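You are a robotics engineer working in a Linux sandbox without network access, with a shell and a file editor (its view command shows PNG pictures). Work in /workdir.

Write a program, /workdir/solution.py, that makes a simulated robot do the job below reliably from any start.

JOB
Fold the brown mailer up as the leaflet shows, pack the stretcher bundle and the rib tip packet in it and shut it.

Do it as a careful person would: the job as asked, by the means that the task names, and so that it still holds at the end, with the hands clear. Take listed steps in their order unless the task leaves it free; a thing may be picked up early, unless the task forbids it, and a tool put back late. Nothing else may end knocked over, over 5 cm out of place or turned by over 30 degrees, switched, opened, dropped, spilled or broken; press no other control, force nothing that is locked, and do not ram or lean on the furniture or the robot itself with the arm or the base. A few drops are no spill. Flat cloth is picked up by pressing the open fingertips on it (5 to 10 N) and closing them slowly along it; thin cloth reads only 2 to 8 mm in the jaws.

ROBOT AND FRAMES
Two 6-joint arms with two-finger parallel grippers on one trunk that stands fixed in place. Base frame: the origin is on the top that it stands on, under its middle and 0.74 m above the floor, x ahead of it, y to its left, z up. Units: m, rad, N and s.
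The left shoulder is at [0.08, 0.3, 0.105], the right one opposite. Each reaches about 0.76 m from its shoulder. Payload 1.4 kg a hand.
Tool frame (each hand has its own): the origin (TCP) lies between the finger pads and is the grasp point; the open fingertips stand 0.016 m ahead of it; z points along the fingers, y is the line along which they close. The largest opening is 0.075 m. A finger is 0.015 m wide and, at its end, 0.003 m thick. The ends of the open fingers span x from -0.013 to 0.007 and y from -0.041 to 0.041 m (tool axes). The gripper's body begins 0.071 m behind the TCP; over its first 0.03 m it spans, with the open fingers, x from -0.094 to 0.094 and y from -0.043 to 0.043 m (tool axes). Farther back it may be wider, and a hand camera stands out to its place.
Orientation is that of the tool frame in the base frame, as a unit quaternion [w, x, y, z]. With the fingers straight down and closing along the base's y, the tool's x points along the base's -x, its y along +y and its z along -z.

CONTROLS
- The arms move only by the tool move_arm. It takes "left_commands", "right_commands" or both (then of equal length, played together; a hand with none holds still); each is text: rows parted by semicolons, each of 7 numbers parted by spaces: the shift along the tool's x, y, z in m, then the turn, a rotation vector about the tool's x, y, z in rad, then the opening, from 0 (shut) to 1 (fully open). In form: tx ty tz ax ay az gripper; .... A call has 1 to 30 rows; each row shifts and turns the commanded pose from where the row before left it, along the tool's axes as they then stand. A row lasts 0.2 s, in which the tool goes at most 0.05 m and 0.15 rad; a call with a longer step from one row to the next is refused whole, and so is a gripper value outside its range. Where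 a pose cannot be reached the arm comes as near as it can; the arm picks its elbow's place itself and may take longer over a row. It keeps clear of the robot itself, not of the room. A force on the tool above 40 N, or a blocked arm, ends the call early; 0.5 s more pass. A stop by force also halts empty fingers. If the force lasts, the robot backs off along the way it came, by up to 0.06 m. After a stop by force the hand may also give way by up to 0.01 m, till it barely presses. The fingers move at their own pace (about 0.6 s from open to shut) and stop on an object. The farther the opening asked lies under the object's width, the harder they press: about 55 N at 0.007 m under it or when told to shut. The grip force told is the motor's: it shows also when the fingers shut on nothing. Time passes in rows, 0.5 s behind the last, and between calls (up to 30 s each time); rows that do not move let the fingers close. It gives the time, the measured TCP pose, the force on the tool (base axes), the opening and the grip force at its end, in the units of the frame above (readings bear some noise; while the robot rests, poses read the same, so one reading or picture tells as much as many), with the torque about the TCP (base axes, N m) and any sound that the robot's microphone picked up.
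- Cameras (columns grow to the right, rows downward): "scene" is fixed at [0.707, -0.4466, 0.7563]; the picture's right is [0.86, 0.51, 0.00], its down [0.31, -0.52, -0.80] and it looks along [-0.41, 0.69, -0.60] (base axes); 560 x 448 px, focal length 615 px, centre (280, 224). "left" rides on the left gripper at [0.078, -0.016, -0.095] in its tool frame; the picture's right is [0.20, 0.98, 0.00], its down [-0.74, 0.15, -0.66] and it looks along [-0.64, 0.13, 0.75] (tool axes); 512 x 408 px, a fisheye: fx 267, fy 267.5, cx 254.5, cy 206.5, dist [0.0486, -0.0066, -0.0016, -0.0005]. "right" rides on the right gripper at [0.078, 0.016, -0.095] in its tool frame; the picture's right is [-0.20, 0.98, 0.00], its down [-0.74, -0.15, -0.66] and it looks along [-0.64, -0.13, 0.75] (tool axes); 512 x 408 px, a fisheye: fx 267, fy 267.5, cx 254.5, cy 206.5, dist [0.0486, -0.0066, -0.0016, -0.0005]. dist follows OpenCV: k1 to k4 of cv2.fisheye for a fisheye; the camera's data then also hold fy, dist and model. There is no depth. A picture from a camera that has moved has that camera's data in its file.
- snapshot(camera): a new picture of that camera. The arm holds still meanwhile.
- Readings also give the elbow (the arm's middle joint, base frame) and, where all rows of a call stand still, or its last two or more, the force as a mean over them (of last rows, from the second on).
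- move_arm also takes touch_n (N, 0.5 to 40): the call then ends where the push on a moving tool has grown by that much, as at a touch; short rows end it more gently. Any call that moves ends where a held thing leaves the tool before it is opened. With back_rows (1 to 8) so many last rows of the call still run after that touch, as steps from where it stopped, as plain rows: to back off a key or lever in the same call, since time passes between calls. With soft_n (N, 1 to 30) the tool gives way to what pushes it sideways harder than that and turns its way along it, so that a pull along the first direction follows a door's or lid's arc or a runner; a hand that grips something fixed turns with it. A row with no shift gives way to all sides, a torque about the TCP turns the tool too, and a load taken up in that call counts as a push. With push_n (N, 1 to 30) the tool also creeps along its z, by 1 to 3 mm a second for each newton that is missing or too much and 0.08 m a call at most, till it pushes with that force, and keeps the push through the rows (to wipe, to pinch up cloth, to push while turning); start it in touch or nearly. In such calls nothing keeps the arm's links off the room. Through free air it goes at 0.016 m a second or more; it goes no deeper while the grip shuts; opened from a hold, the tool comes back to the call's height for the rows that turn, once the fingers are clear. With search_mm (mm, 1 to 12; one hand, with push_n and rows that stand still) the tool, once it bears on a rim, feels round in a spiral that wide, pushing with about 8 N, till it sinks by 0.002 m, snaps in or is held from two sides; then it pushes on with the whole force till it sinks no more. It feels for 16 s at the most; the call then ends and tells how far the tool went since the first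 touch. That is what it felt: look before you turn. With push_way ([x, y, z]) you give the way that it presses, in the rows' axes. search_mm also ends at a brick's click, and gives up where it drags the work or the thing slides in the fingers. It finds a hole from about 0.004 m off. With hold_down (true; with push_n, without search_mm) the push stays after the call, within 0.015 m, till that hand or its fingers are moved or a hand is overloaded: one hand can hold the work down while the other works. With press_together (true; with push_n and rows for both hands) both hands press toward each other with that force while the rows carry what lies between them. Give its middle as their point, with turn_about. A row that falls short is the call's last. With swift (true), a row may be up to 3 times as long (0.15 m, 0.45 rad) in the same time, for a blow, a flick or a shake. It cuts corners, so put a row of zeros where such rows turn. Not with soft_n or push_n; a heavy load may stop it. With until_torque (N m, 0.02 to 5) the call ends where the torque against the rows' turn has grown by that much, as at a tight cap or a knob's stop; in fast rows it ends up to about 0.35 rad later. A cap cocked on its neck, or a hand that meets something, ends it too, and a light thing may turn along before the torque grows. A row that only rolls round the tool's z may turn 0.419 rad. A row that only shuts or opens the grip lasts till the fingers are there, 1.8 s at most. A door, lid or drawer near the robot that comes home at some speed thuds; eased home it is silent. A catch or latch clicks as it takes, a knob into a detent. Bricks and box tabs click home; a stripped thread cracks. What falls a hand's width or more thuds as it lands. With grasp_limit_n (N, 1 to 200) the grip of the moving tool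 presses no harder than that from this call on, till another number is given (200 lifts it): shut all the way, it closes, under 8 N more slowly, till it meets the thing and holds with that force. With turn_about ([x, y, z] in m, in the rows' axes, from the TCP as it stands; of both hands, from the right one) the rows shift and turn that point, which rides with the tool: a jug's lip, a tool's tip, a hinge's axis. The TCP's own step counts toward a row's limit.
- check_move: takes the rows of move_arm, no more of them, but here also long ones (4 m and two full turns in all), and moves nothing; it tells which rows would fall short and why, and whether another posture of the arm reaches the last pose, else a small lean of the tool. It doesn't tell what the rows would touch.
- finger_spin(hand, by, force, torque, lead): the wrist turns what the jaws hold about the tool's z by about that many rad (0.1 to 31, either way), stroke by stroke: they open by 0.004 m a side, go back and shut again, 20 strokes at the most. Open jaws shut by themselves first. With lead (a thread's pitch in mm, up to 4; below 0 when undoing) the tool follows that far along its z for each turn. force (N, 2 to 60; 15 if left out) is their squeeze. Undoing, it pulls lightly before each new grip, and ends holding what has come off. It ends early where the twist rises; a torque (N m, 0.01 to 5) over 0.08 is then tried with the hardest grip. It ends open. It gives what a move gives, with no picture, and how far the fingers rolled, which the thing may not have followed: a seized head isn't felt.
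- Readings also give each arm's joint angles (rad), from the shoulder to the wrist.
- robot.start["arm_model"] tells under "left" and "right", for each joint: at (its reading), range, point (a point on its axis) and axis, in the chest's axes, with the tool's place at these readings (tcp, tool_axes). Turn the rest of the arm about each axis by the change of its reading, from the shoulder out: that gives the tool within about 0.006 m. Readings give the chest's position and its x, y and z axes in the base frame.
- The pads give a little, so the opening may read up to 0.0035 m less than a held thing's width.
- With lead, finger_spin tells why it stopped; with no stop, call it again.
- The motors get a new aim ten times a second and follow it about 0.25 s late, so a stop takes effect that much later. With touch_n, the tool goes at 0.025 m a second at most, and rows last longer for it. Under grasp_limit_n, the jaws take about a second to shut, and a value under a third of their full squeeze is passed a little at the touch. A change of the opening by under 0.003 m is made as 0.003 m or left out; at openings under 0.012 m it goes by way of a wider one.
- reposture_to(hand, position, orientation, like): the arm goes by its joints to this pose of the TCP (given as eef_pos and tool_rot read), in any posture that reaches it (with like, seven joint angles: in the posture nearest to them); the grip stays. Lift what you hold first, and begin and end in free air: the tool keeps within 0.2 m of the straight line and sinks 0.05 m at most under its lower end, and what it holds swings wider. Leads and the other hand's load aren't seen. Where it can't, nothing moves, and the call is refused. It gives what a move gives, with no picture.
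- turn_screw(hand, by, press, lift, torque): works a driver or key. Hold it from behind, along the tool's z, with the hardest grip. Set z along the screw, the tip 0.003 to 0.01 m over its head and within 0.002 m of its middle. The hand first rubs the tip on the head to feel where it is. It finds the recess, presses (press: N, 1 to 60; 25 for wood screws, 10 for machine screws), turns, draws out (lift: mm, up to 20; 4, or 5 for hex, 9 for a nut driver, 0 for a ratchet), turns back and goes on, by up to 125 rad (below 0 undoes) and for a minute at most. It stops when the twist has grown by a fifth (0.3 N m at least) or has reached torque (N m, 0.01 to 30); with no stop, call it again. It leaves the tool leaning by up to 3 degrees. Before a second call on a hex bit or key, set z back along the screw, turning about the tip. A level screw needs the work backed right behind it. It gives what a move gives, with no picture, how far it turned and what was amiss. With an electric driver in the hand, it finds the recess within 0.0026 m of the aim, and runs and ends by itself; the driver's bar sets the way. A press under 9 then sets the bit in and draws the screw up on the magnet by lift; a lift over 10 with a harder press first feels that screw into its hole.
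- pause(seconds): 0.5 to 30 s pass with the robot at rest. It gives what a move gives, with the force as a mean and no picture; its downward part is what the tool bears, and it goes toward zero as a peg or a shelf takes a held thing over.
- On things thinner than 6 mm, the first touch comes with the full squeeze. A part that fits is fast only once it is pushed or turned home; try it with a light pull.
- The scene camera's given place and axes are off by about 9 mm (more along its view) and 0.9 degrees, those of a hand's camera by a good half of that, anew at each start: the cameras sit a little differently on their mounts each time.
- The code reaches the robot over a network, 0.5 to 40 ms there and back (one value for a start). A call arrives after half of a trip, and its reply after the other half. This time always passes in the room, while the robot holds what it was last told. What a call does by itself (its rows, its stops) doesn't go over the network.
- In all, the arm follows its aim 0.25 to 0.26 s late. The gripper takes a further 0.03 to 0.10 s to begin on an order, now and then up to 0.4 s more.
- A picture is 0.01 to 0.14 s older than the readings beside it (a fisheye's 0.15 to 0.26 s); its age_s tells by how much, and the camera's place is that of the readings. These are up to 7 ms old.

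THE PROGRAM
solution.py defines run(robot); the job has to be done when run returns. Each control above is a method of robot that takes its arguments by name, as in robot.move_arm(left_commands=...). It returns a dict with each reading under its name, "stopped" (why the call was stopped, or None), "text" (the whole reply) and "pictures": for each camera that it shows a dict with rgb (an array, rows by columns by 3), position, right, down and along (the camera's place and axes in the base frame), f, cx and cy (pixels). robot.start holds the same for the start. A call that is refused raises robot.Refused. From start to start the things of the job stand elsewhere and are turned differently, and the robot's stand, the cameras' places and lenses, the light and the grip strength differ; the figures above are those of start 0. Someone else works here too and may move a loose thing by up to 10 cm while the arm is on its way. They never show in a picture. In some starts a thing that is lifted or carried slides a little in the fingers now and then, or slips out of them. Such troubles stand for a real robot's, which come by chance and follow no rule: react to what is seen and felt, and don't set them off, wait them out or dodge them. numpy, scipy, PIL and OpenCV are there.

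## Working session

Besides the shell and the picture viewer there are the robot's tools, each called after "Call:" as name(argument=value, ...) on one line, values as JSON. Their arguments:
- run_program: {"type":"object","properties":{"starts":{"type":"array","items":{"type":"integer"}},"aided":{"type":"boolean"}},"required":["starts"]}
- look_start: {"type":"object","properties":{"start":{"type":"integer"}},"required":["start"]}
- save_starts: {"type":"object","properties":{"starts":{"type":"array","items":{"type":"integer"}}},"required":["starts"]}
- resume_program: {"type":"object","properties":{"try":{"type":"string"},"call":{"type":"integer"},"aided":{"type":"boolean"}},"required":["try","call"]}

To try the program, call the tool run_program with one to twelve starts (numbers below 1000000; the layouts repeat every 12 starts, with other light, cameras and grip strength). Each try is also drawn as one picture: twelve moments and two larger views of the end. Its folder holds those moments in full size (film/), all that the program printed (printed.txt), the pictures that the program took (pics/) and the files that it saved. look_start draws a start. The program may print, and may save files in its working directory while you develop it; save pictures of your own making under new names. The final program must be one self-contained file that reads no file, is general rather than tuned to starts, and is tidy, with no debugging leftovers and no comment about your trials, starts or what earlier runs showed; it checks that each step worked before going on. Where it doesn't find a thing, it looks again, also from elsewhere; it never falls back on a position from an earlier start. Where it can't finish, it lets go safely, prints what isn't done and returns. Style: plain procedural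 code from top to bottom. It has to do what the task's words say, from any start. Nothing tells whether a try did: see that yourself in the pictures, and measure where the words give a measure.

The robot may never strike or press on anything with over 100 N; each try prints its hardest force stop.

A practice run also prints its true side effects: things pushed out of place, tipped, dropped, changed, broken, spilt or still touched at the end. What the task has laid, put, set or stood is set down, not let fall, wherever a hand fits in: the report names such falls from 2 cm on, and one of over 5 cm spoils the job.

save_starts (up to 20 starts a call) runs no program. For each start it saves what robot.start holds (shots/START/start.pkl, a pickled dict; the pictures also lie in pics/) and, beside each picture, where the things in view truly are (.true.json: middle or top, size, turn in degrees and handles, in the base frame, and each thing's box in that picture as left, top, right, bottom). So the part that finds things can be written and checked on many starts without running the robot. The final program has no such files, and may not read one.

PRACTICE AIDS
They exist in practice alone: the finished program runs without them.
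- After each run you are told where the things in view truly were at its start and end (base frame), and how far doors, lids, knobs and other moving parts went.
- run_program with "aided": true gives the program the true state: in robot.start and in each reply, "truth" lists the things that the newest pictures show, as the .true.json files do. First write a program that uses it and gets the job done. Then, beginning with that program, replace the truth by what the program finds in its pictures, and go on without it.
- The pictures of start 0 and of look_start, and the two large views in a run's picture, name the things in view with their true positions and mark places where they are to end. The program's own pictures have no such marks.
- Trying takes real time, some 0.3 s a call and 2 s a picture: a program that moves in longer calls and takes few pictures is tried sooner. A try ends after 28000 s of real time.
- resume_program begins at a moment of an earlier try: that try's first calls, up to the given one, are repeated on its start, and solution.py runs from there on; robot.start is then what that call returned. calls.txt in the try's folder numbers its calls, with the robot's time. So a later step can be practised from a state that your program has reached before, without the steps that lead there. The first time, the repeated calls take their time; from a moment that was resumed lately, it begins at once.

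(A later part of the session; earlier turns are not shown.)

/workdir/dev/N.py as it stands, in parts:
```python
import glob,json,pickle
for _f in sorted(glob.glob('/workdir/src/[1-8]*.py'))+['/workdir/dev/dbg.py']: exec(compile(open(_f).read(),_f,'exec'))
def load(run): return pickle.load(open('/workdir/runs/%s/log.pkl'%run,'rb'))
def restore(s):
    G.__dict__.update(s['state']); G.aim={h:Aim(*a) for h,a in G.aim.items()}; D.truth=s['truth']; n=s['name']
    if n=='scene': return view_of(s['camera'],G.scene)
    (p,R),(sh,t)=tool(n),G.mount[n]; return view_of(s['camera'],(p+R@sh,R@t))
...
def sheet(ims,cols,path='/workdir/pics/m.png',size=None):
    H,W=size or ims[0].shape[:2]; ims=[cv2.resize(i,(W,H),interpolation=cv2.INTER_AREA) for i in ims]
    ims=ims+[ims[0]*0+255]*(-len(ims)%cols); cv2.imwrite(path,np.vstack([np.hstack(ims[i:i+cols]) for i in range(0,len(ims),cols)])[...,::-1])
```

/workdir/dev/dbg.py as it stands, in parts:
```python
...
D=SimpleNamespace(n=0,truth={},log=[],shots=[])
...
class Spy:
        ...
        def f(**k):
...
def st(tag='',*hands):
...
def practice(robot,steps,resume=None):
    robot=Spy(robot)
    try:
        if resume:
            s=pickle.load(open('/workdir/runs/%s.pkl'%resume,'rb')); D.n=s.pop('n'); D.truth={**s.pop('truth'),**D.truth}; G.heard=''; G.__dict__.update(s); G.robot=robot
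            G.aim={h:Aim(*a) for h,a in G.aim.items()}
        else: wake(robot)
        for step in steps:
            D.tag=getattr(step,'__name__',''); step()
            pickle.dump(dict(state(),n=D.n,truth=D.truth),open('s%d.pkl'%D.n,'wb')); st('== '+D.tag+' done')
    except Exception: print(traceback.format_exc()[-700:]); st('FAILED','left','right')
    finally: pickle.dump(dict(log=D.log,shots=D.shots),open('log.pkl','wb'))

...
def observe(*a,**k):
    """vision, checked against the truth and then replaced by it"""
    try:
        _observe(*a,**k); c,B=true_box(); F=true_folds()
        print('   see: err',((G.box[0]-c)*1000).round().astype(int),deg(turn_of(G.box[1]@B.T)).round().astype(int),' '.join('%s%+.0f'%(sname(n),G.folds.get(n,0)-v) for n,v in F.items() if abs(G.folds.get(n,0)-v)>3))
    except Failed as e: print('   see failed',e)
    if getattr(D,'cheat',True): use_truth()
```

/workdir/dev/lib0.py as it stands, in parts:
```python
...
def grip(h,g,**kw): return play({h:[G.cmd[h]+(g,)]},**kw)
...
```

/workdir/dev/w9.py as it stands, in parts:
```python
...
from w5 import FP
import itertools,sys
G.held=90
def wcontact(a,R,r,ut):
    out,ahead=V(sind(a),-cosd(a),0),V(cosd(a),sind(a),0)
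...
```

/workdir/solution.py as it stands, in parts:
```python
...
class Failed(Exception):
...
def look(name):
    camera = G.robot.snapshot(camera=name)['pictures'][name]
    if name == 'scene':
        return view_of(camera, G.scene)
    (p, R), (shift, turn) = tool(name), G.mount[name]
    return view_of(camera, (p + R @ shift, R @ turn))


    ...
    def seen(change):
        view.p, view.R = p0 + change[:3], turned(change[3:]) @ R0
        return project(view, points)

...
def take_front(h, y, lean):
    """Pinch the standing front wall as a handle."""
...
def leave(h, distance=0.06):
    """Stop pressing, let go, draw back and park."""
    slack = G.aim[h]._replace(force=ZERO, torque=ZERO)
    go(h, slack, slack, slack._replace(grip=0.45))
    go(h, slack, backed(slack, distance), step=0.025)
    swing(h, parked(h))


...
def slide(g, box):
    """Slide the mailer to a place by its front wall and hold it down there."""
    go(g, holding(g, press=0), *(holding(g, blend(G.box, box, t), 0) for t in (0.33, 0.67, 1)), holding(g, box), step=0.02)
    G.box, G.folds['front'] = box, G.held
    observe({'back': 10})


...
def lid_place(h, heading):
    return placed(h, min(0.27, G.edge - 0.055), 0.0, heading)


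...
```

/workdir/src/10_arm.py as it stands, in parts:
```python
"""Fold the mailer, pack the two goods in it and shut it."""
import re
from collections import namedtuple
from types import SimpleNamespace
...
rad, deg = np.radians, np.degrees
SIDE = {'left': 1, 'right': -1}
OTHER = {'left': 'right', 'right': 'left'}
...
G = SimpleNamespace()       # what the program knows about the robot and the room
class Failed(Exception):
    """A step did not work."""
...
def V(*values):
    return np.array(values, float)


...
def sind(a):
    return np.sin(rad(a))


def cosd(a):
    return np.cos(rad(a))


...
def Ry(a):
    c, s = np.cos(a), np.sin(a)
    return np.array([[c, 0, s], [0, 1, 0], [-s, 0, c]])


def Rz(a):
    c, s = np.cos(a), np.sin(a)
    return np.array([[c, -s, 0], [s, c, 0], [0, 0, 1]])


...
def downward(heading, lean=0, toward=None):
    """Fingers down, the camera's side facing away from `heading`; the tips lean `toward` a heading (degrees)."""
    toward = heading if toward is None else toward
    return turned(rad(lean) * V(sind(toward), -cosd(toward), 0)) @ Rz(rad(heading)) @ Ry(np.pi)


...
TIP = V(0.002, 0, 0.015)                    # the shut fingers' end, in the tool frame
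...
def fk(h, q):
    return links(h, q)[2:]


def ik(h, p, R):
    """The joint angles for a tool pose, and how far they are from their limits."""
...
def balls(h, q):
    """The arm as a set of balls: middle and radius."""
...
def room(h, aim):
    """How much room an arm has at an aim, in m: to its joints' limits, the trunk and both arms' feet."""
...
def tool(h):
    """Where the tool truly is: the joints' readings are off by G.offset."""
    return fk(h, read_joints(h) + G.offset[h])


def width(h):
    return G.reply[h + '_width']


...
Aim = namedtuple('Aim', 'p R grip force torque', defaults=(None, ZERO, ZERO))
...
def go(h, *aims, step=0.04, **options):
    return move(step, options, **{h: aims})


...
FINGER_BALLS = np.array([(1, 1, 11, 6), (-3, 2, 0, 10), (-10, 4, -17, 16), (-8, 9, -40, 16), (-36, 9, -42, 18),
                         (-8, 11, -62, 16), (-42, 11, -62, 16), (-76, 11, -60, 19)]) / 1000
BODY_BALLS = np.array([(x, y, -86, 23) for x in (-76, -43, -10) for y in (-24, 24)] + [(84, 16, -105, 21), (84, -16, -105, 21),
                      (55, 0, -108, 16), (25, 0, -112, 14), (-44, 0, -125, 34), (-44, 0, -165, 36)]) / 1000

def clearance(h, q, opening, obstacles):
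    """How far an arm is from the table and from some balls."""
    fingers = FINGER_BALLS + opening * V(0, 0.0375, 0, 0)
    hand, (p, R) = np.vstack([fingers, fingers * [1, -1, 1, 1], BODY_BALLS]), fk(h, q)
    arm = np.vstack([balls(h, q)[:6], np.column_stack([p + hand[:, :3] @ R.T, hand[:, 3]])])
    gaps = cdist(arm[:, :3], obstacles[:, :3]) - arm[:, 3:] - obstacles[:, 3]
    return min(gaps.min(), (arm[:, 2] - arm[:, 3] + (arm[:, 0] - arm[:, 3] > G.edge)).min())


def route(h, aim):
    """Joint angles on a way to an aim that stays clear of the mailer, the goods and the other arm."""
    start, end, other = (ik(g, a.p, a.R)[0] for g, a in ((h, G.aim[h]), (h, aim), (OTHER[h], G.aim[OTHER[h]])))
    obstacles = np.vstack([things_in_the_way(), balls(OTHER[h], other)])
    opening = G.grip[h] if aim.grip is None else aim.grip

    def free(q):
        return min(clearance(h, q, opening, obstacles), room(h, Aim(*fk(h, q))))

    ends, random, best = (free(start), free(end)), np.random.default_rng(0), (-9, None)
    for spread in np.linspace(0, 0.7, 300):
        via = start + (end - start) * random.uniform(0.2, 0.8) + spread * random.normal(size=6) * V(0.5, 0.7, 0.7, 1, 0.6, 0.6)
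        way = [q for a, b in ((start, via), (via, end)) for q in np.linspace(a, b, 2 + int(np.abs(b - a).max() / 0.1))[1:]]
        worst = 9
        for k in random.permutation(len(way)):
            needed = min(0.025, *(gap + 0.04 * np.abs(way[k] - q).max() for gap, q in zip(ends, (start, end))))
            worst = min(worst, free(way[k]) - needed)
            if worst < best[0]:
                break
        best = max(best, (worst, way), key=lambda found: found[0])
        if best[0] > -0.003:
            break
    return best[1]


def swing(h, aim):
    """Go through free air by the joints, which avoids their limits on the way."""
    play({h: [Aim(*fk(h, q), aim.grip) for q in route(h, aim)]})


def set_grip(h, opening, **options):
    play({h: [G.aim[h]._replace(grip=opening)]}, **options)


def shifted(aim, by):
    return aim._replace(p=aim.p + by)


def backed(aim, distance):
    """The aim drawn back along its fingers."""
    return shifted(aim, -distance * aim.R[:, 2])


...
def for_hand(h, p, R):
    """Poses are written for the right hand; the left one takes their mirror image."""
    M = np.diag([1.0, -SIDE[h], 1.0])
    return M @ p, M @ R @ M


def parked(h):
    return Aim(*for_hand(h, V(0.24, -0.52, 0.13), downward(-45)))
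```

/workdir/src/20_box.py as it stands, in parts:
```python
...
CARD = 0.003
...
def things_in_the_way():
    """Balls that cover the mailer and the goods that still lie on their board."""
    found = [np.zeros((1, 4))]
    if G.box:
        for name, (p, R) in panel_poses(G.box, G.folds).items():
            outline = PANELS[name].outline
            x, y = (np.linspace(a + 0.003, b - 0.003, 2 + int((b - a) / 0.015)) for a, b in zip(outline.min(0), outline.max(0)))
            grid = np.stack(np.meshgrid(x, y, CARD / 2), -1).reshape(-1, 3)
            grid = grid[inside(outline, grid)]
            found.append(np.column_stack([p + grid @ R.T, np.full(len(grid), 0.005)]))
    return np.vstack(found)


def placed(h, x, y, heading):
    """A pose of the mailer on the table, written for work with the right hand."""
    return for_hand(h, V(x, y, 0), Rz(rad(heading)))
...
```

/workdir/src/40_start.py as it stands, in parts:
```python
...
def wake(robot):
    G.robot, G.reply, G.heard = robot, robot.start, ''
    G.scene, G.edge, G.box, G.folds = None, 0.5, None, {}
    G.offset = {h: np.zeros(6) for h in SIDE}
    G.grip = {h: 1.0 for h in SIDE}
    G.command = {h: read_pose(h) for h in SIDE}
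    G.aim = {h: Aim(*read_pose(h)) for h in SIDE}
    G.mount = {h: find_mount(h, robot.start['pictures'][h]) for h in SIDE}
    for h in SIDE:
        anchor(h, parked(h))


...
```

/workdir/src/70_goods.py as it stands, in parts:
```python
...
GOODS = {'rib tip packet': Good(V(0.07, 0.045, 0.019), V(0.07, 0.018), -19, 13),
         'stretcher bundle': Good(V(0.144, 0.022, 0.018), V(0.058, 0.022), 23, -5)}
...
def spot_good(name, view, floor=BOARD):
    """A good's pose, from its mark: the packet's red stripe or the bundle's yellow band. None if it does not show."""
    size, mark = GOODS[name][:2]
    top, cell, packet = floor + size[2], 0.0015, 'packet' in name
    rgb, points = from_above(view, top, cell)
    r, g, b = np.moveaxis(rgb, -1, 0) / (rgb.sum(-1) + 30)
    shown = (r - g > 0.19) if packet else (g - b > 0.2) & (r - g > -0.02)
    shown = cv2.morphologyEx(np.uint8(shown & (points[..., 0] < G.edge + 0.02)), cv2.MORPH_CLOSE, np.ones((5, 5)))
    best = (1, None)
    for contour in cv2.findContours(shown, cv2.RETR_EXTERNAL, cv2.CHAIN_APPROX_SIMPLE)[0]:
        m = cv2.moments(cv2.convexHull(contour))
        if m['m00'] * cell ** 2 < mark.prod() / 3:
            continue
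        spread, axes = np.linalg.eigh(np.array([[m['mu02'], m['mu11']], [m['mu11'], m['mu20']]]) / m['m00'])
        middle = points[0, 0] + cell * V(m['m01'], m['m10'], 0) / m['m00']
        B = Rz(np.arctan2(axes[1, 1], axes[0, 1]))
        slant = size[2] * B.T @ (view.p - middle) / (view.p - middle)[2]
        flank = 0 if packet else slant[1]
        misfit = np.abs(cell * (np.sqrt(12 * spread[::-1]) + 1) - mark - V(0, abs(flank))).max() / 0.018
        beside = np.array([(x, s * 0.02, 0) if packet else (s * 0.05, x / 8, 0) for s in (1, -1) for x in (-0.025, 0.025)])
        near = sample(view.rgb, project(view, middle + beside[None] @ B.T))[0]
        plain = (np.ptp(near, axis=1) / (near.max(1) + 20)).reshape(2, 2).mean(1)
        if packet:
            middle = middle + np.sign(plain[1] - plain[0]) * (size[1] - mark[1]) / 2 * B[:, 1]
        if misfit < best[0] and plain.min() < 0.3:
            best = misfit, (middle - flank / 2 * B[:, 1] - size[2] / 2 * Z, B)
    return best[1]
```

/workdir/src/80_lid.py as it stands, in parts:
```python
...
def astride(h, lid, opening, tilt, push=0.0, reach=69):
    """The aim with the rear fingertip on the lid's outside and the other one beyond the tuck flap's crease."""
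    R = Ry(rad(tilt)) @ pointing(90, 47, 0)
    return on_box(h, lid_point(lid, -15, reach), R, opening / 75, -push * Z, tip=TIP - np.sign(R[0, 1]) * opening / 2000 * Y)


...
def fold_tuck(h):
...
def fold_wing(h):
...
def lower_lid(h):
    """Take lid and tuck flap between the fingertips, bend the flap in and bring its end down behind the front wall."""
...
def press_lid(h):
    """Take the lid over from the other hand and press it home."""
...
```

```bash
cd /workdir && python3 - <<'E'
import re
p='src/70_goods.py'; s=open(p).read()
s=s.replace("""    shown = cv2.morphologyEx(np.uint8(shown & (points[..., 0] < G.edge + 0.02)), cv2.MORPH_CLOSE, np.ones((5, 5)))
""","""    shown &= (points[..., 0] < G.edge + 0.02) & (points[..., 0] > -0.08)
    shown = cv2.morphologyEx(np.uint8(shown), cv2.MORPH_CLOSE, np.ones((5, 5)))
""")
s+='''

def lookouts():
    """Hands and aims from which the whole table in front of the robot can be searched."""
    return [(h, Aim(*for_hand(h, V(x, y, 0.15), downward(heading, 5)), 1.0))
            for x, y, heading in ((0.26, -0.5, -45), (0.12, -0.53, -90), (0.27, -0.15, 140)) for h in SIDE]


def search_good(name):
    """Find a good with the scene camera, or else with the hands' cameras."""
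    G.goods[name] = spot_good(name, look('scene'))
    for h, aim in lookouts():
        if G.goods[name] is None and clearance(h, ik(h, aim.p, aim.R)[0], 1.0, things_in_the_way()) > 0.01:
            swing(h, aim)
            G.goods[name] = spot_good(name, look(h))
            swing(h, parked(h))
    if G.goods[name] is None:
        raise Failed('the %s is nowhere to be seen' % name)


def gripping(pose, pitch, along, grip=None):
    """The aim that holds a good across its width, the fingertips just above its underside."""
    c, B = pose
    R = B @ Ry(rad(180 - pitch))
    return Aim(c + B @ V(along, 0, -0.007) - R @ TIP, R, grip)


def packed_pose(name, way):
    """The pose in which a good meets the mailer's floor, its length pointing to the left (1) or right (-1)."""
    (size, _, x, lean), (c, B) = GOODS[name], G.box
    point = V(x / 1000, -way * (0.072 - size[0] / 2) / 2, CARD + size[2] / 2 + size[1] / 2 * abs(sind(lean)))
    return c + B @ point, B @ Ry(rad(lean)) @ Rz(rad(90 * way))


def best_grip(name):
    """The hand, its hold on a good and the way round to lay it that leave the arm most room."""
    (c, B), found = G.goods[name], []
    holds = [(0, 0), (10, 0), (20, 0)] if 'packet' in name else [(0, -0.03), (5, -0.015), (12, 0), (20, 0), (20, 0.015), (25, 0.03)]
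    for h, turn, hold, way in itertools.product(SIDE, (0, np.pi), holds, (1, -1)):
        aims = gripping((c, B @ Rz(turn)), *hold), gripping(packed_pose(name, way), *hold)
        spare = min(room(h, shifted(aim, height * Z)) for aim in aims for height in (0, 0.085))
        found.append((min(spare, 0.05) - abs(hold[1]) / 3 - abs(hold[0] - 12) / 3000, h, (c, B @ Rz(turn)), hold, way))
    return max(found, key=lambda f: f[0])[1:]


def hover_over(name):
    """Bring a hand over a good and look, until it is seen right below."""
    h = None
    for _ in range(6):
        before, (h, pose, hold, way) = h, best_grip(name)
        if before not in (None, h):
            swing(before, parked(before))
        swing(h, shifted(gripping(pose, *hold, 1.0), 0.07 * Z))
        G.goods[name] = seen = spot_good(name, look(h))
        if seen is None:
            swing(h, parked(h))
            search_good(name)
        elif np.linalg.norm(seen[0] - pose[0]) < 0.012 and abs(seen[1][:, 0] @ pose[1][:, 0]) > cosd(10):
            return h, (seen[0], seen[1] @ Rz(np.pi * (seen[1][:, 0] @ pose[1][:, 0] < 0))), hold, way
    raise Failed('no hand could get over the %s' % name)


def is_held(h, name):
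    return abs(width(h) - GOODS[name].size[1] + 0.001) < 0.006


def pick_up(h, name, pose, hold):
    """Feel for what the good lies on, grip it just above that and lift it."""
    aim = gripping(pose, *hold, min(1.0, GOODS[name].size[1] / 0.075 + 0.4))
    go(h, shifted(aim, 0.025 * Z), step=0.02)
    aim = shifted(aim, (aim.p - tool(h)[0]) * [1, 1, 0])
    go(h, shifted(aim, -0.009 * Z), step=0.008)
    st('down', h)
    rise = tool(h)[0][2] - aim.p[2]
    if rise < 0.008:
        go(h, shifted(aim, (rise + 0.002) * Z))
        set_grip(h, 0, grasp_limit_n=30)
        st('gripped', h)
    go(h, shifted(G.aim[h], 0.085 * Z), step=0.02)
    return is_held(h, name)


def lay_in(h, name, hold, way):
    """Carry a good over the mailer, lower it to the floor and let go."""
    aim = gripping(packed_pose(name, way), *hold)
    swing(h, backed(aim, 0.09), GOODS[name].size[0] / 2 + abs(hold[1]))
    st('over', h)
    look(h)
    if not is_held(h, name):
        return
    go(h, backed(aim, 0.06), step=0.015)
    aim = shifted(aim, (G.aim[h].p - tool(h)[0]) * [1, 1, 0])
    go(h, shifted(aim, -0.003 * Z), step=0.01)
    st('laid', h)
    set_grip(h, (width(h) + 0.008) / 0.075, grasp_limit_n=200)
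    go(h, backed(aim, 0.09), step=0.015)


def is_packed(name):
    (c, B), (p, R), size = G.box, G.goods[name], GOODS[name].size
    reach = np.abs(B.T @ (p - c)) + np.abs(B.T @ R) @ size / 2
    print('reach', reach.round(3), (B.T @ (p - c)).round(3))
    return reach[0] < 0.056 and reach[1] < 0.092


def pack(name):
    for _ in range(5):
        h, pose, hold, way = hover_over(name)
        print(h, hold, way, (1000 * (pose[0] - D.truth[name]['centre'] - G.dbg_shift)).round(1))
        if pick_up(h, name, pose, hold):
            lay_in(h, name, hold, way)
        set_grip(h, 1.0, grasp_limit_n=200)
        G.goods[name] = spot_good(name, look(h), CARD)
        swing(h, parked(h))
        if G.goods[name] is None:
            search_good(name)
        observe()
        if is_packed(name):
            del G.goods[name]
            return
    raise Failed('the %s could not be laid in the mailer' % name)
'''
s=s.replace("aim = shifted(aim, (aim.p - tool(h)[0]) * [1, 1, 0])\n    go(h, shifted(aim, -0.009","aim = shifted(aim, (G.aim[h].p - tool(h)[0]) * [1, 1, 0])\n    go(h, shifted(aim, -0.009")
open(p,'w').write(s)

p='src/10_arm.py'; s=open(p).read()
s=s.replace("import re\n","import itertools\nimport re\n")
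s=s.replace('''def clearance(h, q, opening, obstacles):
    """How far an arm is from the table and from some balls."""
    fingers = FINGER_BALLS + opening * V(0, 0.0375, 0, 0)
    hand, (p, R) = np.vstack([fingers, fingers * [1, -1, 1, 1], BODY_BALLS]), fk(h, q)
''','''def clearance(h, q, opening, obstacles, load=0.0):
    """How far an arm is from the table and from some balls; what it holds stands out by `load` on either side."""
    fingers = FINGER_BALLS + opening * V(0, 0.0375, 0, 0)
    held = np.linspace((-load, 0, 0.01, 0.025), (load, 0, 0.01, 0.025), 7 * (load > 0))
    hand, (p, R) = np.vstack([fingers, fingers * [1, -1, 1, 1], BODY_BALLS, held]), fk(h, q)
''')
s=s.replace("def route(h, aim):","def route(h, aim, load):").replace("clearance(h, q, opening, obstacles), room","clearance(h, q, opening, obstacles, load), room")
s=s.replace("def swing(h, aim):","def swing(h, aim, load=0.0):").replace("for q in route(h, aim)]","for q in route(h, aim, load)]")
open(p,'w').write(s)

p='src/20_box.py'; s=open(p).read()
s=s.replace('''np.full(len(grid), 0.005)]))
''','''np.full(len(grid), 0.005)]))
    for name, pose in G.goods.items():
        if pose:
            (c, B), size = pose, GOODS[name].size
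            found.append([(*(c + t * size[0] * B[:, 0]), 0.6 * size[1]) for t in np.linspace(-0.45, 0.45, 7)])
''')
open(p,'w').write(s)
p='src/40_start.py'; s=open(p).read()
s=s.replace("G.scene, G.edge, G.box, G.folds = None, 0.5, None, {}","G.scene, G.edge, G.box, G.folds, G.goods = None, 0.5, None, {}, {}")
open(p,'w').write(s)
p='dev/dbg.py'; s=open(p).read()
s=s.replace("G.heard=''; G.__dict__","G.heard=''; G.goods={}; G.__dict__")
s=s.replace("def restore(s):","def restore(s):")
open(p,'w').write(s)
E
cat > dev/x1.py <<'E'
def place():
    g='left'
    take_front(g,-50,35); G.held=90; slide(g,lid_place('right',-15)); leave(g); observe()
def goods():
    for name in GOODS: search_good(name)
    for name in GOODS: pack(name); print(name, D.truth[name])
def run(robot): practice(robot,[goods],'050_start5/s255')
D.quiet=['right','left']
E
dev/mk dev/x1.py; sed -i 's/^def restore(s):/G.goods={}\ndef restore(s):/' dev/N.py; grep -n "" runs/050_start5/calls.txt | sed -n '250,258p' | cut -c1-120; tail -22 runs/050_start5/solution.py | head -12
```

```text
250:250 526.8 s move_arm
251:251 526.8 s snapshot
252:252 527.8 s move_arm
253:253 528.7 s move_arm
254:254 532.6 s move_arm
255:255 532.6 s snapshot
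256:256 536.2 s move_arm
257:257 537.7 s move_arm
258:258 538.7 s move_arm
    if getattr(D,'cheat',True): use_truth()
def place():
    h='right'; G.held=90
    observe({})
    take_front(h, -50, 35)
    slide(h, lid_place(h,-15))
    leave(h)
    observe({})
def tuck(): fold_tuck('right'); look('scene')
def wing1():
    take_front('right', -50, 35)
    slide('right', lid_place('left',20))
```

Call:
resume_program(try="050_start5", call=255, aided=true)

```text
start 5: the program ran to its end; ended at 608 s after 48 calls; force stops 0; side effects: none; picture: runs/063_start5/film.png
truly, at the start (base frame, m): brown mailer middle [0.166, 0.118, 0.002], turned 87.0 degrees; stretcher bundle middle [0.071, 0.634, 0.018], turned 77.0 degrees; brown mailer inside top [0.162, 0.118, 0.003], turned 87.0 degrees; rib tip packet middle [0.034, 0.496, 0.019], turned -12.0 degrees; brown mailer right front ear middle [0.258, 0.234, 0.002], turned to -0.0 degrees (shut 90.0, open 0.0); brown mailer right inner wall middle [0.178, 0.319, 0.002], turned to 0.0 degrees (shut 90.0, open 0.0); brown mailer right wall top middle [0.176, 0.285, 0.002], turned to 0.0 degrees (shut 90.0, open 0.0); brown mailer right outer wall middle [0.174, 0.25, 0.002], turned to -0.0 degrees (shut 90.0, open 0.0); brown mailer front wall middle [0.251, 0.113, 0.002], turned to 0.0 degrees (shut 90.0, open 0.0); brown mailer right back ear middle [0.09, 0.244, 0.002], turned to 0.0 degrees (shut 90.0, open 0.0); brown mailer left inner wall middle [0.154, -0.084, 0.002], turned to 0.0 degrees (shut 90.0, open 0.0); brown mailer left front ear middle [0.243, -0.008, 0.002], turned to -0.0 degrees (shut 90.0, open 0.0); brown mailer left wall top middle [0.156, -0.049, 0.002], turned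 to 0.0 degrees (shut 90.0, open 0.0); brown mailer back wall middle [0.081, 0.123, 0.002], turned to -0.0 degrees (shut 90.0, open 0.0); brown mailer left outer wall middle [0.158, -0.015, 0.002], turned to -0.0 degrees (shut 90.0, open 0.0); brown mailer right lid wing middle [0.004, 0.24, 0.002], turned to 0.0 degrees (shut 90.0, open 0.0)
truly, at the end (base frame, m): brown mailer middle [0.244, -0.02, 0.002], turned 73.0 degrees; stretcher bundle middle [0.265, -0.018, 0.012], turned -107.0 degrees; brown mailer inside top [0.24, -0.019, 0.003], turned 73.0 degrees; rib tip packet middle [0.226, 0.011, 0.013], turned 75.0 degrees; goods board middle [0.059, 0.59, 0.005], turned -15.0 degrees; brown mailer right lid wing middle [0.223, 0.105, 0.117], turned to -1.1 degrees (shut 90.0, open 0.0); brown mailer left front ear middle [0.245, -0.122, 0.032], turned to 89.5 degrees (shut 90.0, open 0.0); brown mailer left wall top middle [0.216, -0.113, 0.065], turned to 82.1 degrees (shut 90.0, open 0.0); brown mailer left outer wall middle [0.215, -0.116, 0.033], turned to 89.6 degrees (shut 90.0, open 0.0); brown mailer left lid wing middle [0.157, -0.111, 0.117], turned to 0.4 degrees (shut 90.0, open 0.0); brown mailer left inner wall middle [0.217, -0.11, 0.035], turned to 97.2 degrees (shut 90.0, open 0.0); brown mailer right back ear middle [0.244, 0.082, 0.032], turned to 89.5 degrees (shut 90.0, open 0.0); brown mailer right wall top middle [0.273, 0.074, 0.064], turned to 92.2 degrees (shut 90.0, open 0.0)
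truly, parts that move: brown mailer right front ear turns from 90 (shut) to 0 (open) degrees: -0 at the start, -15.6 to 172 on the way, 89.5 at the end; brown mailer right inner wall turns from 90 (shut) to 0 (open) degrees: 0 at the start, 0 to 109.5 on the way, 87.1 at the end; brown mailer right wall top turns from 90 (shut) to 0 (open) degrees: 0 at the start, 0 to 93.5 on the way, 92.2 at the end; brown mailer right outer wall turns from 90 (shut) to 0 (open) degrees: -0 at the start, -0.1 to 90.4 on the way, 89.6 at the end; brown mailer front wall turns from 90 (shut) to 0 (open) degrees: 0 at the start, -1.5 to 145 on the way, 89.7 at the end; brown mailer right back ear turns from 90 (shut) to 0 (open) degrees: 0 at the start, -1.9 to 172 on the way, 89.5 at the end; brown mailer left inner wall turns from 90 (shut) to 0 (open) degrees: 0 at the start, 0 to 112 on the way, 97.2 at the end; brown mailer left front ear turns from 90 (shut) to 0 (open) degrees: -0 at the start, -15.5 to 159.7 on the way, 89.5 at the end
left (20, 0) -1 [-7.1  0.2 -0.5]
270 down box 235,-18,0 th -17 |fw=90? bw=89? | l tip [-362  432   13] err [ 3  2 10] 1deg w74.9
272 gripped box 235,-18,0 th -17 |fw=90? bw=89? | l tip [-363  429   14] err [ 2  0 -1] 1deg w43.7
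275 over box 235,-18,0 th -17 |fw=90 bw=89 | l tip [ 0 51 92] err [ 2  2 -1] 1deg w43.7
278 laid box 235,-18,0 th -17 |fw=90 bw=89 | l tip [-19  17  10] err [5 0 2] 1deg w43.7
   see: err [2 2 0] [0 0 1] 
reach [0.039 0.061 0.022] [-0.016  0.026  0.012]
rib tip packet {'name': 'rib tip packet', 'centre': [0.234, 0.009, 0.013], 'size': [0.07, 0.045, 0.019], 'yaw': 74.0, 'tilt': 0, 'foot_top_z': [0.003, 0.022], 'n': 284}
left (12, 0) -1 [-3.4  3.5 -0. ]
290 down box 232,-17,0 th -16 |fw=90? bw=89? | l tip [-350  584   14] err [-3  1 12] 1deg w51.4
292 gripped box 232,-17,0 th -16 |fw=90? bw=89? | l tip [-349  584   15] err [-2  1 -1] 1deg w21.7
294 over box 232,-17,0 th -16 |fw=90 bw=89 | l tip [15 18 97] err [-1 -1  3] 1deg w21.7
297 laid box 232,-17,0 th -16 |fw=90 bw=89 | l tip [23  1  8] err [0 3 5] 0deg w21.7
   see: err [2 2 0] [0 0 1] 
reach [0.036 0.082 0.021] [0.022 0.009 0.012]
stretcher bundle {'name': 'stretcher bundle', 'centre': [0.265, -0.018, 0.012], 'size': [0.144, 0.022, 0.018], 'yaw': -107.0, 'tilt': 0, 'foot_top_z': [0.003, 0.021], 'n': 303}
303 == goods done box 233,-17,0 th -17 |fw=90? bw=89? l=-3?
```

```bash
cd /workdir/dev && python3 - <<'E'
from N import *
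L=load('063_start5')['shots']
ims=[x['camera']['rgb'] for x in L if x['name']=='left']
print([x['n'] for x in L if x['name']=='left'])
sheet(ims[-8:],4,size=(306,384))
E
```

```text
[258, 264, 268, 276, 282, 286, 288, 295, 301]
```

View /workdir/pics/m.png

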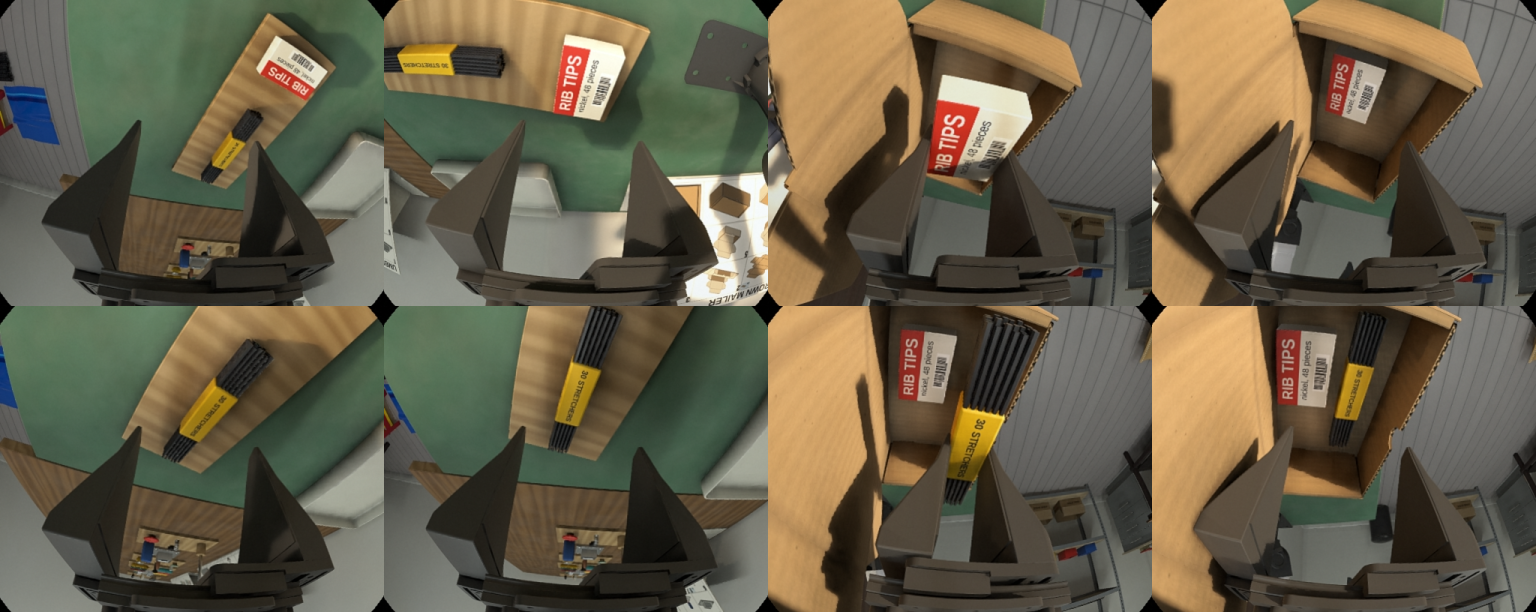

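```bash
cd /workdir && python3 - <<'E'
p='src/70_goods.py'; s=open(p).read()
s=s.replace("""        st('gripped', h)
    go(h, shifted(G.aim[h], 0.085 * Z), step=0.02)
    return is_held(h, name)""","""    if rise >= 0.008 or not is_held(h, name):
        set_grip(h, aim.grip)
    go(h, shifted(G.aim[h], 0.085 * Z), step=0.02)
    return is_held(h, name)""")
s=s.replace("        set_grip(h, 1.0, grasp_limit_n=200)\n","        set_grip(h, G.grip[h] or 0.5, grasp_limit_n=200)\n")
s=s.replace("    set_grip(h, (width(h) + 0.008) / 0.075, grasp_limit_n=200)\n","    set_grip(h, (width(h) + 0.008) / 0.075)\n")
s=s.replace("    st('over', h)\n    look(h)\n","")
open(p,'w').write(s)
E
cat > dev/x1.py <<'E'
def tuck(): fold_tuck('right')
def wing(h):
    g=OTHER[h]; G.held=90
    take_front(g,-50,35); slide(g,lid_place(h,20)); fold_wing(h)
    if h=='right': slide(g,lid_place(h,-13))
    leave(g); observe()
def wing1(): wing('left')
def wing2(): wing('right')
def lid():
    lower_lid('right'); look('scene'); press_lid('left'); G.reply=G.robot.pause(seconds=3); look('scene'); st('end')
def run(robot): practice(robot,[tuck,wing1,wing2,lid],'063_start5/s303')
D.quiet=['right','left']
E
dev/mk dev/x1.py
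```

```text
(no output)
```

Call:
resume_program(try="063_start5", call=303, aided=true)

```text
start 5: the program ran to its end; ended at 777 s after 73 calls; force stops 0; side effects: none; picture: runs/064_start5/film.png
truly, at the start (base frame, m): brown mailer middle [0.166, 0.118, 0.002], turned 87.0 degrees; stretcher bundle middle [0.071, 0.634, 0.018], turned 77.0 degrees; brown mailer inside top [0.162, 0.118, 0.003], turned 87.0 degrees; rib tip packet middle [0.034, 0.496, 0.019], turned -12.0 degrees; brown mailer right front ear middle [0.258, 0.234, 0.002], turned to -0.0 degrees (shut 90.0, open 0.0); brown mailer right inner wall middle [0.178, 0.319, 0.002], turned to 0.0 degrees (shut 90.0, open 0.0); brown mailer right wall top middle [0.176, 0.285, 0.002], turned to 0.0 degrees (shut 90.0, open 0.0); brown mailer right outer wall middle [0.174, 0.25, 0.002], turned to -0.0 degrees (shut 90.0, open 0.0); brown mailer front wall middle [0.251, 0.113, 0.002], turned to 0.0 degrees (shut 90.0, open 0.0); brown mailer right back ear middle [0.09, 0.244, 0.002], turned to 0.0 degrees (shut 90.0, open 0.0); brown mailer left inner wall middle [0.154, -0.084, 0.002], turned to 0.0 degrees (shut 90.0, open 0.0); brown mailer left front ear middle [0.243, -0.008, 0.002], turned to -0.0 degrees (shut 90.0, open 0.0); brown mailer left wall top middle [0.156, -0.049, 0.002], turned to 0.0 degrees (shut 90.0, open 0.0); brown mailer back wall middle [0.081, 0.123, 0.002], turned to -0.0 degrees (shut 90.0, open 0.0); brown mailer left outer wall middle [0.158, -0.015, 0.002], turned to -0.0 degrees (shut 90.0, open 0.0); brown mailer right lid wing middle [0.004, 0.24, 0.002], turned to 0.0 degrees (shut 90.0, open 0.0)
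truly, at the end (base frame, m): brown mailer middle [0.244, -0.01, 0.002], turned 75.0 degrees; stretcher bundle middle [0.265, -0.009, 0.012], turned -104.0 degrees; rib tip packet middle [0.225, 0.023, 0.013], turned 72.0 degrees; goods board middle [0.059, 0.59, 0.005], turned -15.0 degrees; brown mailer left wall top middle [0.219, -0.104, 0.065], turned to 81.3 degrees (shut 90.0, open 0.0); brown mailer left outer wall middle [0.218, -0.107, 0.033], turned to 89.6 degrees (shut 90.0, open 0.0); brown mailer left lid wing middle [0.224, -0.098, 0.076], turned to 88.3 degrees (shut 90.0, open 0.0); brown mailer right outer wall middle [0.27, 0.088, 0.033], turned to 89.6 degrees (shut 90.0, open 0.0); brown mailer right lid wing middle [0.27, 0.076, 0.076], turned to 88.4 degrees (shut 90.0, open 0.0); brown mailer right inner wall middle [0.268, 0.081, 0.033], turned to 87.8 degrees (shut 90.0, open 0.0)
truly, parts that move: brown mailer right front ear turns from 90 (shut) to 0 (open) degrees: -0 at the start, -0 to -0 on the way, -0 at the end; brown mailer right inner wall turns from 90 (shut) to 0 (open) degrees: 0 at the start, 0 to 87.8 on the way, 87.8 at the end; brown mailer right wall top turns from 90 (shut) to 0 (open) degrees: 0 at the start, 0 to 92.3 on the way, 91.5 at the end; brown mailer right outer wall turns from 90 (shut) to 0 (open) degrees: -0 at the start, -0 to 89.6 on the way, 89.6 at the end; brown mailer front wall turns from 90 (shut) to 0 (open) degrees: 0 at the start, 0 to 91.2 on the way, 90.6 at the end; brown mailer right back ear turns from 90 (shut) to 0 (open) degrees: 0 at the start, 0 to 0 on the way, 0 at the end; brown mailer left inner wall turns from 90 (shut) to 0 (open) degrees: 0 at the start, 0 to 0 on the way,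 0 at the end; brown mailer left front ear turns from 90 (shut) to 0 (open) degrees: -0 at the start, -0 to -0 on the way, -0 at the end
-53  63 113] err [ 7  1 -3] 4deg w2.1
   see: err [2 2 0] [0 0 0] l-10 lt+22
321 == tuck done box 238,-18,0 th -16 |fw=90? bw=90? lt=46?
324 front taken box 240,-19,0 th -15 |fw=90 bw=90 lt=46 | r tip [ 53 -44  35] err [ 2 -1  3] 1deg w2.4
   see: err [2 1 0] [0 0 1] 
328 behind box 241,-5,0 th -19 |fw=91 bw=90 lt=46 | l tip [-95 127 112] err [ 0  4 -2] 1deg w40.3
329 wing box 242,-5,0 th -19 |fw=91 bw=91 l=4 lt=46 Llw=42 | l tip [-60 119 108] err [-1  2 -5] 1deg w59.8
330 wing box 243,-5,0 th -19 |fw=91 bw=90 l=-2 lt=46 Llw=134 | l tip [-54  67 114] err [-9 -5 -1] 2deg w49.7
331 flat box 243,-5,0 th -19 |fw=91 bw=91 lt=46 Llw=172 | l tip [-49  55 114] err [0 5 0] 2deg w6.6
   see: err [2 2 0] [0 0 0] 
   see: err [2 2 0] [0 0 0] 
338 == wing1 done box 243,-5,0 th -19 |fw=91? bw=90? lt=46? Llw=88
342 front taken box 244,-5,0 th -20 |fw=91 bw=90 lt=46 Llw=88 | l tip [51 43 37] err [-1  0  5] 1deg w2.4
   see: err [-1  6 -2] [1 0 0] 
346 behind box 250,-1,0 th 19 |fw=91 bw=90 lt=46 Llw=88 | r tip [ -92 -124  114] err [ 4 -3 -3] 0deg w39.5
347 wing box 252,0,0 th 20 |fw=91 bw=91 l=6 lt=46 Llw=88 Rlw=38 | r tip [ -59 -118  111] err [ 2 -3 -5] 1deg w60.2
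348 wing box 252,0,0 th 20 |fw=91 bw=89 l=-2 lt=46 Llw=88 Rlw=130 | r tip [-52 -67 117] err [-5  3  1] 3deg w50.0
349 flat box 251,0,0 th 20 |fw=91 bw=91 lt=46 Llw=88 Rlw=172 | r tip [-47 -53 117] err [ 3 -4  1] 1deg w6.6
   see: err [2 3 1] [-1  0  1] Rlw+4
   see: err [0 3 0] [0 0 2] 
   see: err [3 2 0] [0 0 0] 
359 == wing2 done box 242,-7,0 th -12 |fw=91? bw=90? lt=46? Llw=88 Rlw=88
363 lowered box 233,-7,0 th -14 |fw=91 bw=91 l=86 lt=46 Llw=89 Rlw=89 | r tip [ 40 -10  78] err [ 5  1 -2] 2deg w38.8
366 held box 233,-7,0 th -14 |fw=91 bw=91? l=86 lt=46 Llw=89? Rlw=89 | r tip [ 40 -11  78] err [ 5  1 -2] 2deg w38.8 | l tip [29 61 94] err [-3  2 -3] 1deg w0.0
367 alone box 233,-7,0 th -14 |fw=91 bw=91? l=71 lt=46 Llw=89? Rlw=89 | r tip [ 43 -11 134] err [ 2  1 -6] 1deg w67.9 | l tip [29 61 93] err [-4  3 -4] 1deg w0.0
369 top 78 2 box 233,-7,0 th -14 |fw=91 bw=91? l=79 lt=46 Llw=89? Rlw=89 | l tip [30 60 81] err [-6  2 -3] 1deg w0.0
370 top 90 4 box 233,-7,0 th -14 |fw=91 bw=91? l=86 lt=42 Llw=89? Rlw=89 | l tip [32 60 68] err [-6  2  2] 1deg w0.0
371 top 90 10 box 233,-7,0 th -14 |fw=91 bw=91? l=87 lt=37 Llw=89? Rlw=89 | l tip [32 61 67] err [-6  2  1] 1deg w0.0
376 end box 233,-7,0 th -15 |fw=91? bw=91? l=54? lt=37? Llw=88 Rlw=88
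376 == lid done box 233,-7,0 th -15 |fw=91? bw=91? l=54? lt=37? Llw=88 Rlw=88
```

```bash
cd /workdir && head -14 runs/064_start5/printed.txt | cut -c1-230; grep -h "follow\|tuck done" runs/051_start5/printed.txt | cut -c1-200; grep -A12 "^def tuck_way" runs/051_start5/solution.py; cat runs/059_start5/printed.txt | cut -c1-170 | head -12
```

```text
307 lid held box 236,-17,0 th -17 |fw=90 bw=90 | l tip [-56  63 113] err [ 1  2 -3] 1deg w2.1
310 follow [ 0.2 -1.5  2.5] box 236,-17,0 th -17 |fw=90 bw=90 lt=2 | r tip [-81 -36 206] err [-1  0 -7] 1deg w45.1 | l tip [-56  63 113] err [ 1  2 -3] 1deg w2.1
311 follow [ 1.8 -2.4  3.2] box 241,-17,0 th -15 |fw=90 bw=90 lt=9 | r tip [-70 -36 206] err [ 2 -1 -2] 1deg w54.6 | l tip [-55  64 113] err [ 5  2 -3] 3deg w2.1
312 follow [ 6.1 -1.7 -0.2] box 242,-16,0 th -14 |fw=90 bw=91 l=2 lt=14 | r tip [-67 -37 205] err [-3 -2  8] 1deg w65.1 | l tip [-52  63 113] err [ 6  1 -3] 4deg w2.1
313 follow [ 6.6 -0.8 -2.2] box 243,-16,0 th -13 |fw=90 bw=91 l=2 lt=60 | r tip [-49 -35 186] err [9 0 6] 3deg w69.6 | l tip [-52  64 113] err [ 7  1 -3] 4deg w2.4
314 follow [ 6.   0.1 -3.7] box 243,-16,0 th -14 |fw=90 bw=91 lt=93 | r tip [-44 -34 167] err [14  1  6] 4deg w70.0 | l tip [-53  63 113] err [ 7  1 -3] 4deg w2.1
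   see: err [2 2 0] [0 0 0] l-10 lt+22
321 == tuck done box 238,-18,0 th -16 |fw=90? bw=90? lt=46?
324 front taken box 240,-19,0 th -15 |fw=90 bw=90 lt=46 | r tip [ 53 -44  35] err [ 2 -1  3] 1deg w2.4
   see: err [2 1 0] [0 0 1] 
328 behind box 241,-5,0 th -19 |fw=91 bw=90 lt=46 | l tip [-95 127 112] err [ 0  4 -2] 1deg w40.3
329 wing box 242,-5,0 th -19 |fw=91 bw=91 l=4 lt=46 Llw=42 | l tip [-60 119 108] err [-1  2 -5] 1deg w59.8
330 wing box 243,-5,0 th -19 |fw=91 bw=90 l=-2 lt=46 Llw=134 | l tip [-54  67 114] err [-9 -5 -1] 2deg w49.7
331 flat box 243,-5,0 th -19 |fw=91 bw=91 lt=46 Llw=172 | l tip [-49  55 114] err [0 5 0] 2deg w6.6
262 follow [ 0.2 -1.1  1.7] box 239,-19,0 th -17 |fw=90 bw=90 | r tip [-83 -35 208] err [-2  1 -5] 1deg w44.4 | l tip [-57  65 113] err [ 1  3 -2] 1deg w2.1
263 follow [ 1.6 -1.8  2.1] box 242,-19,0 th -15 |fw=90 bw=90 lt=10 | r tip [-71 -34 208] err [ 1  0 -1] 0deg w54.2 | l tip [-54  66 113] err [ 4  2 -2] 2deg w2.1
264 follow [ 5.4 -1.5 -0.9] box 246,-17,0 th -13 |fw=90 bw=90 l=2 lt=17 | r tip [-66 -34 205] err [1 0 8] 1deg w65.8 | l tip [-52  64 113] err [ 8  2 -2] 4deg w2.4
265 follow [ 6.1 -1.9 -1. ] box 246,-17,0 th -13 |fw=90 bw=91 l=2 lt=68 | r tip [-46 -34 181] err [13  1  0] 4deg w69.6 | l tip [-52  64 113] err [ 8  2 -2] 4deg w2.4
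266 follow [ 5.8 -2.5  0.6] box 245,-18,0 th -14 |fw=90 bw=91 lt=109 | r tip [-43 -37 156] err [13 -2 -6] 3deg w65.5 | l tip [-53  65 113] err [ 7  2 -2] 3deg w2.1
267 follow [ 3.3 -1.4  5.2] box 238,-19,3 th -18 pitch -3 roll 0 |fw=90 bw=91 lt=130 | r tip [-31 -54 126] err [  9 -18 -21] 6deg w54.6 | l tip [-52  64 114] err [ 0  2 -3] 1deg w2.1
275 == tuck done box 239,-20,0 th -17 |fw=90? bw=90? lt=72?
def tuck_way(h):
    """One finger pushes the tuck flap over, the other comes up behind the lid, and they press it flat."""
    aims = []
    for angle, opening in ((-30, 45), (0, 45), (25, 55), (50, 66), (75, 70), (100, 66), (120, 55), (140, 38), (160, 21), (176, 0)):
        out, ahead = V(sind(angle), 0, cosd(angle)), V(cosd(angle), 0, -sind(angle))
        push = 20 * spring(max(angle, 0)) * ahead * [angle < 130, 1, 1]
        aims.append(by_front_finger(h, V(-54, -35, 169.5) + 43 * out, opening, pointing(90, 52, 0), push))
    return aims


def wing_way(h):
    """The same for a wing."""
    aims = []
322 on box 242,-3,0 th -13 |fw=91 bw=90 lt=81 Llw=88 Rlw=88 | r tip [-34 -15 166] err [1 1 3] 1deg w55.6
323 wedge 3 100 box 242,-3,0 th -13 |fw=91 bw=90 l=3 lt=98 Llw=88 Rlw=88 | r tip [-28 -12 154] err [1 4 8] 2deg w49.7
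324 wedge 8 115 box 245,-4,0 th -12 |fw=91 bw=91 l=5 lt=107 Llw=88 Rlw=88 | r tip [-28 -11 151] err [2 4 8] 2deg w42.7
325 wedge 20 118 box 247,-4,0 th -12 |fw=91 bw=91 l=10 lt=115 Llw=88 Rlw=88 | r tip [-17 -11 143] err [0 4 9] 3deg w39.9
326 wedge 35 118 box 250,-3,0 th -12 |fw=91 bw=91 l=18 lt=122 Llw=88 Rlw=88 | r tip [ -7 -10 133] err [-4  7 12] 3deg w39.9
327 wedge 50 118 box 250,-3,0 th -12 |fw=91 bw=91 l=31 lt=124 Llw=88 Rlw=88 | r tip [  7 -10 119] err [-2  7 15] 4deg w39.9
328 wedge 58 118 box 250,-3,0 th -12 |fw=91 bw=91 l=40 lt=125 Llw=88 Rlw=88 | r tip [ 13 -11 108] err [-1  7 14] 3deg w39.9
329 wedge 66 118 box 250,-3,0 th -12 |fw=91 bw=91 l=49 lt=125 Llw=88 Rlw=88 | r tip [ 17 -10  96] err [ 0  7 13] 3deg w40.3
330 == lower done box 250,-3,0 th -12 |fw=91 bw=91 l=49 lt=125 Llw=88 Rlw=88
```

```bash
cd /workdir && cat > dev/x1.py <<'E'
def lid():
    h='right'; start=0
    first = astride(h, start - 3, 54, start - 30, reach=84)
    swing(h, shifted(first, 0.04 * G.box[1] @ Ry(rad(start - 20)) @ Z)); st('above',h); look('scene')
    go(h, shifted(first, 0.02 * G.box[1] @ Ry(rad(start - 20)) @ Z)); st('half',h)
    go(h, first, step=0.015); st('first',h); look('scene')
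    for a in (astride(h, 0, 49, -30,reach=75), astride(h, 0, 44, -31), astride(h, 0, 40, -31),astride(h, 0, 40, -31,2),astride(h, 10, 40, -21,2),astride(h, 20, 40, -11,2)):
        go(h,a,step=0.008); st('w',h)
    look('scene')
def run(robot): practice(robot,[lid],'064_start5/s359')
D.quiet=['right','left']
E
dev/mk dev/x1.py
```

```text
(no output)
```

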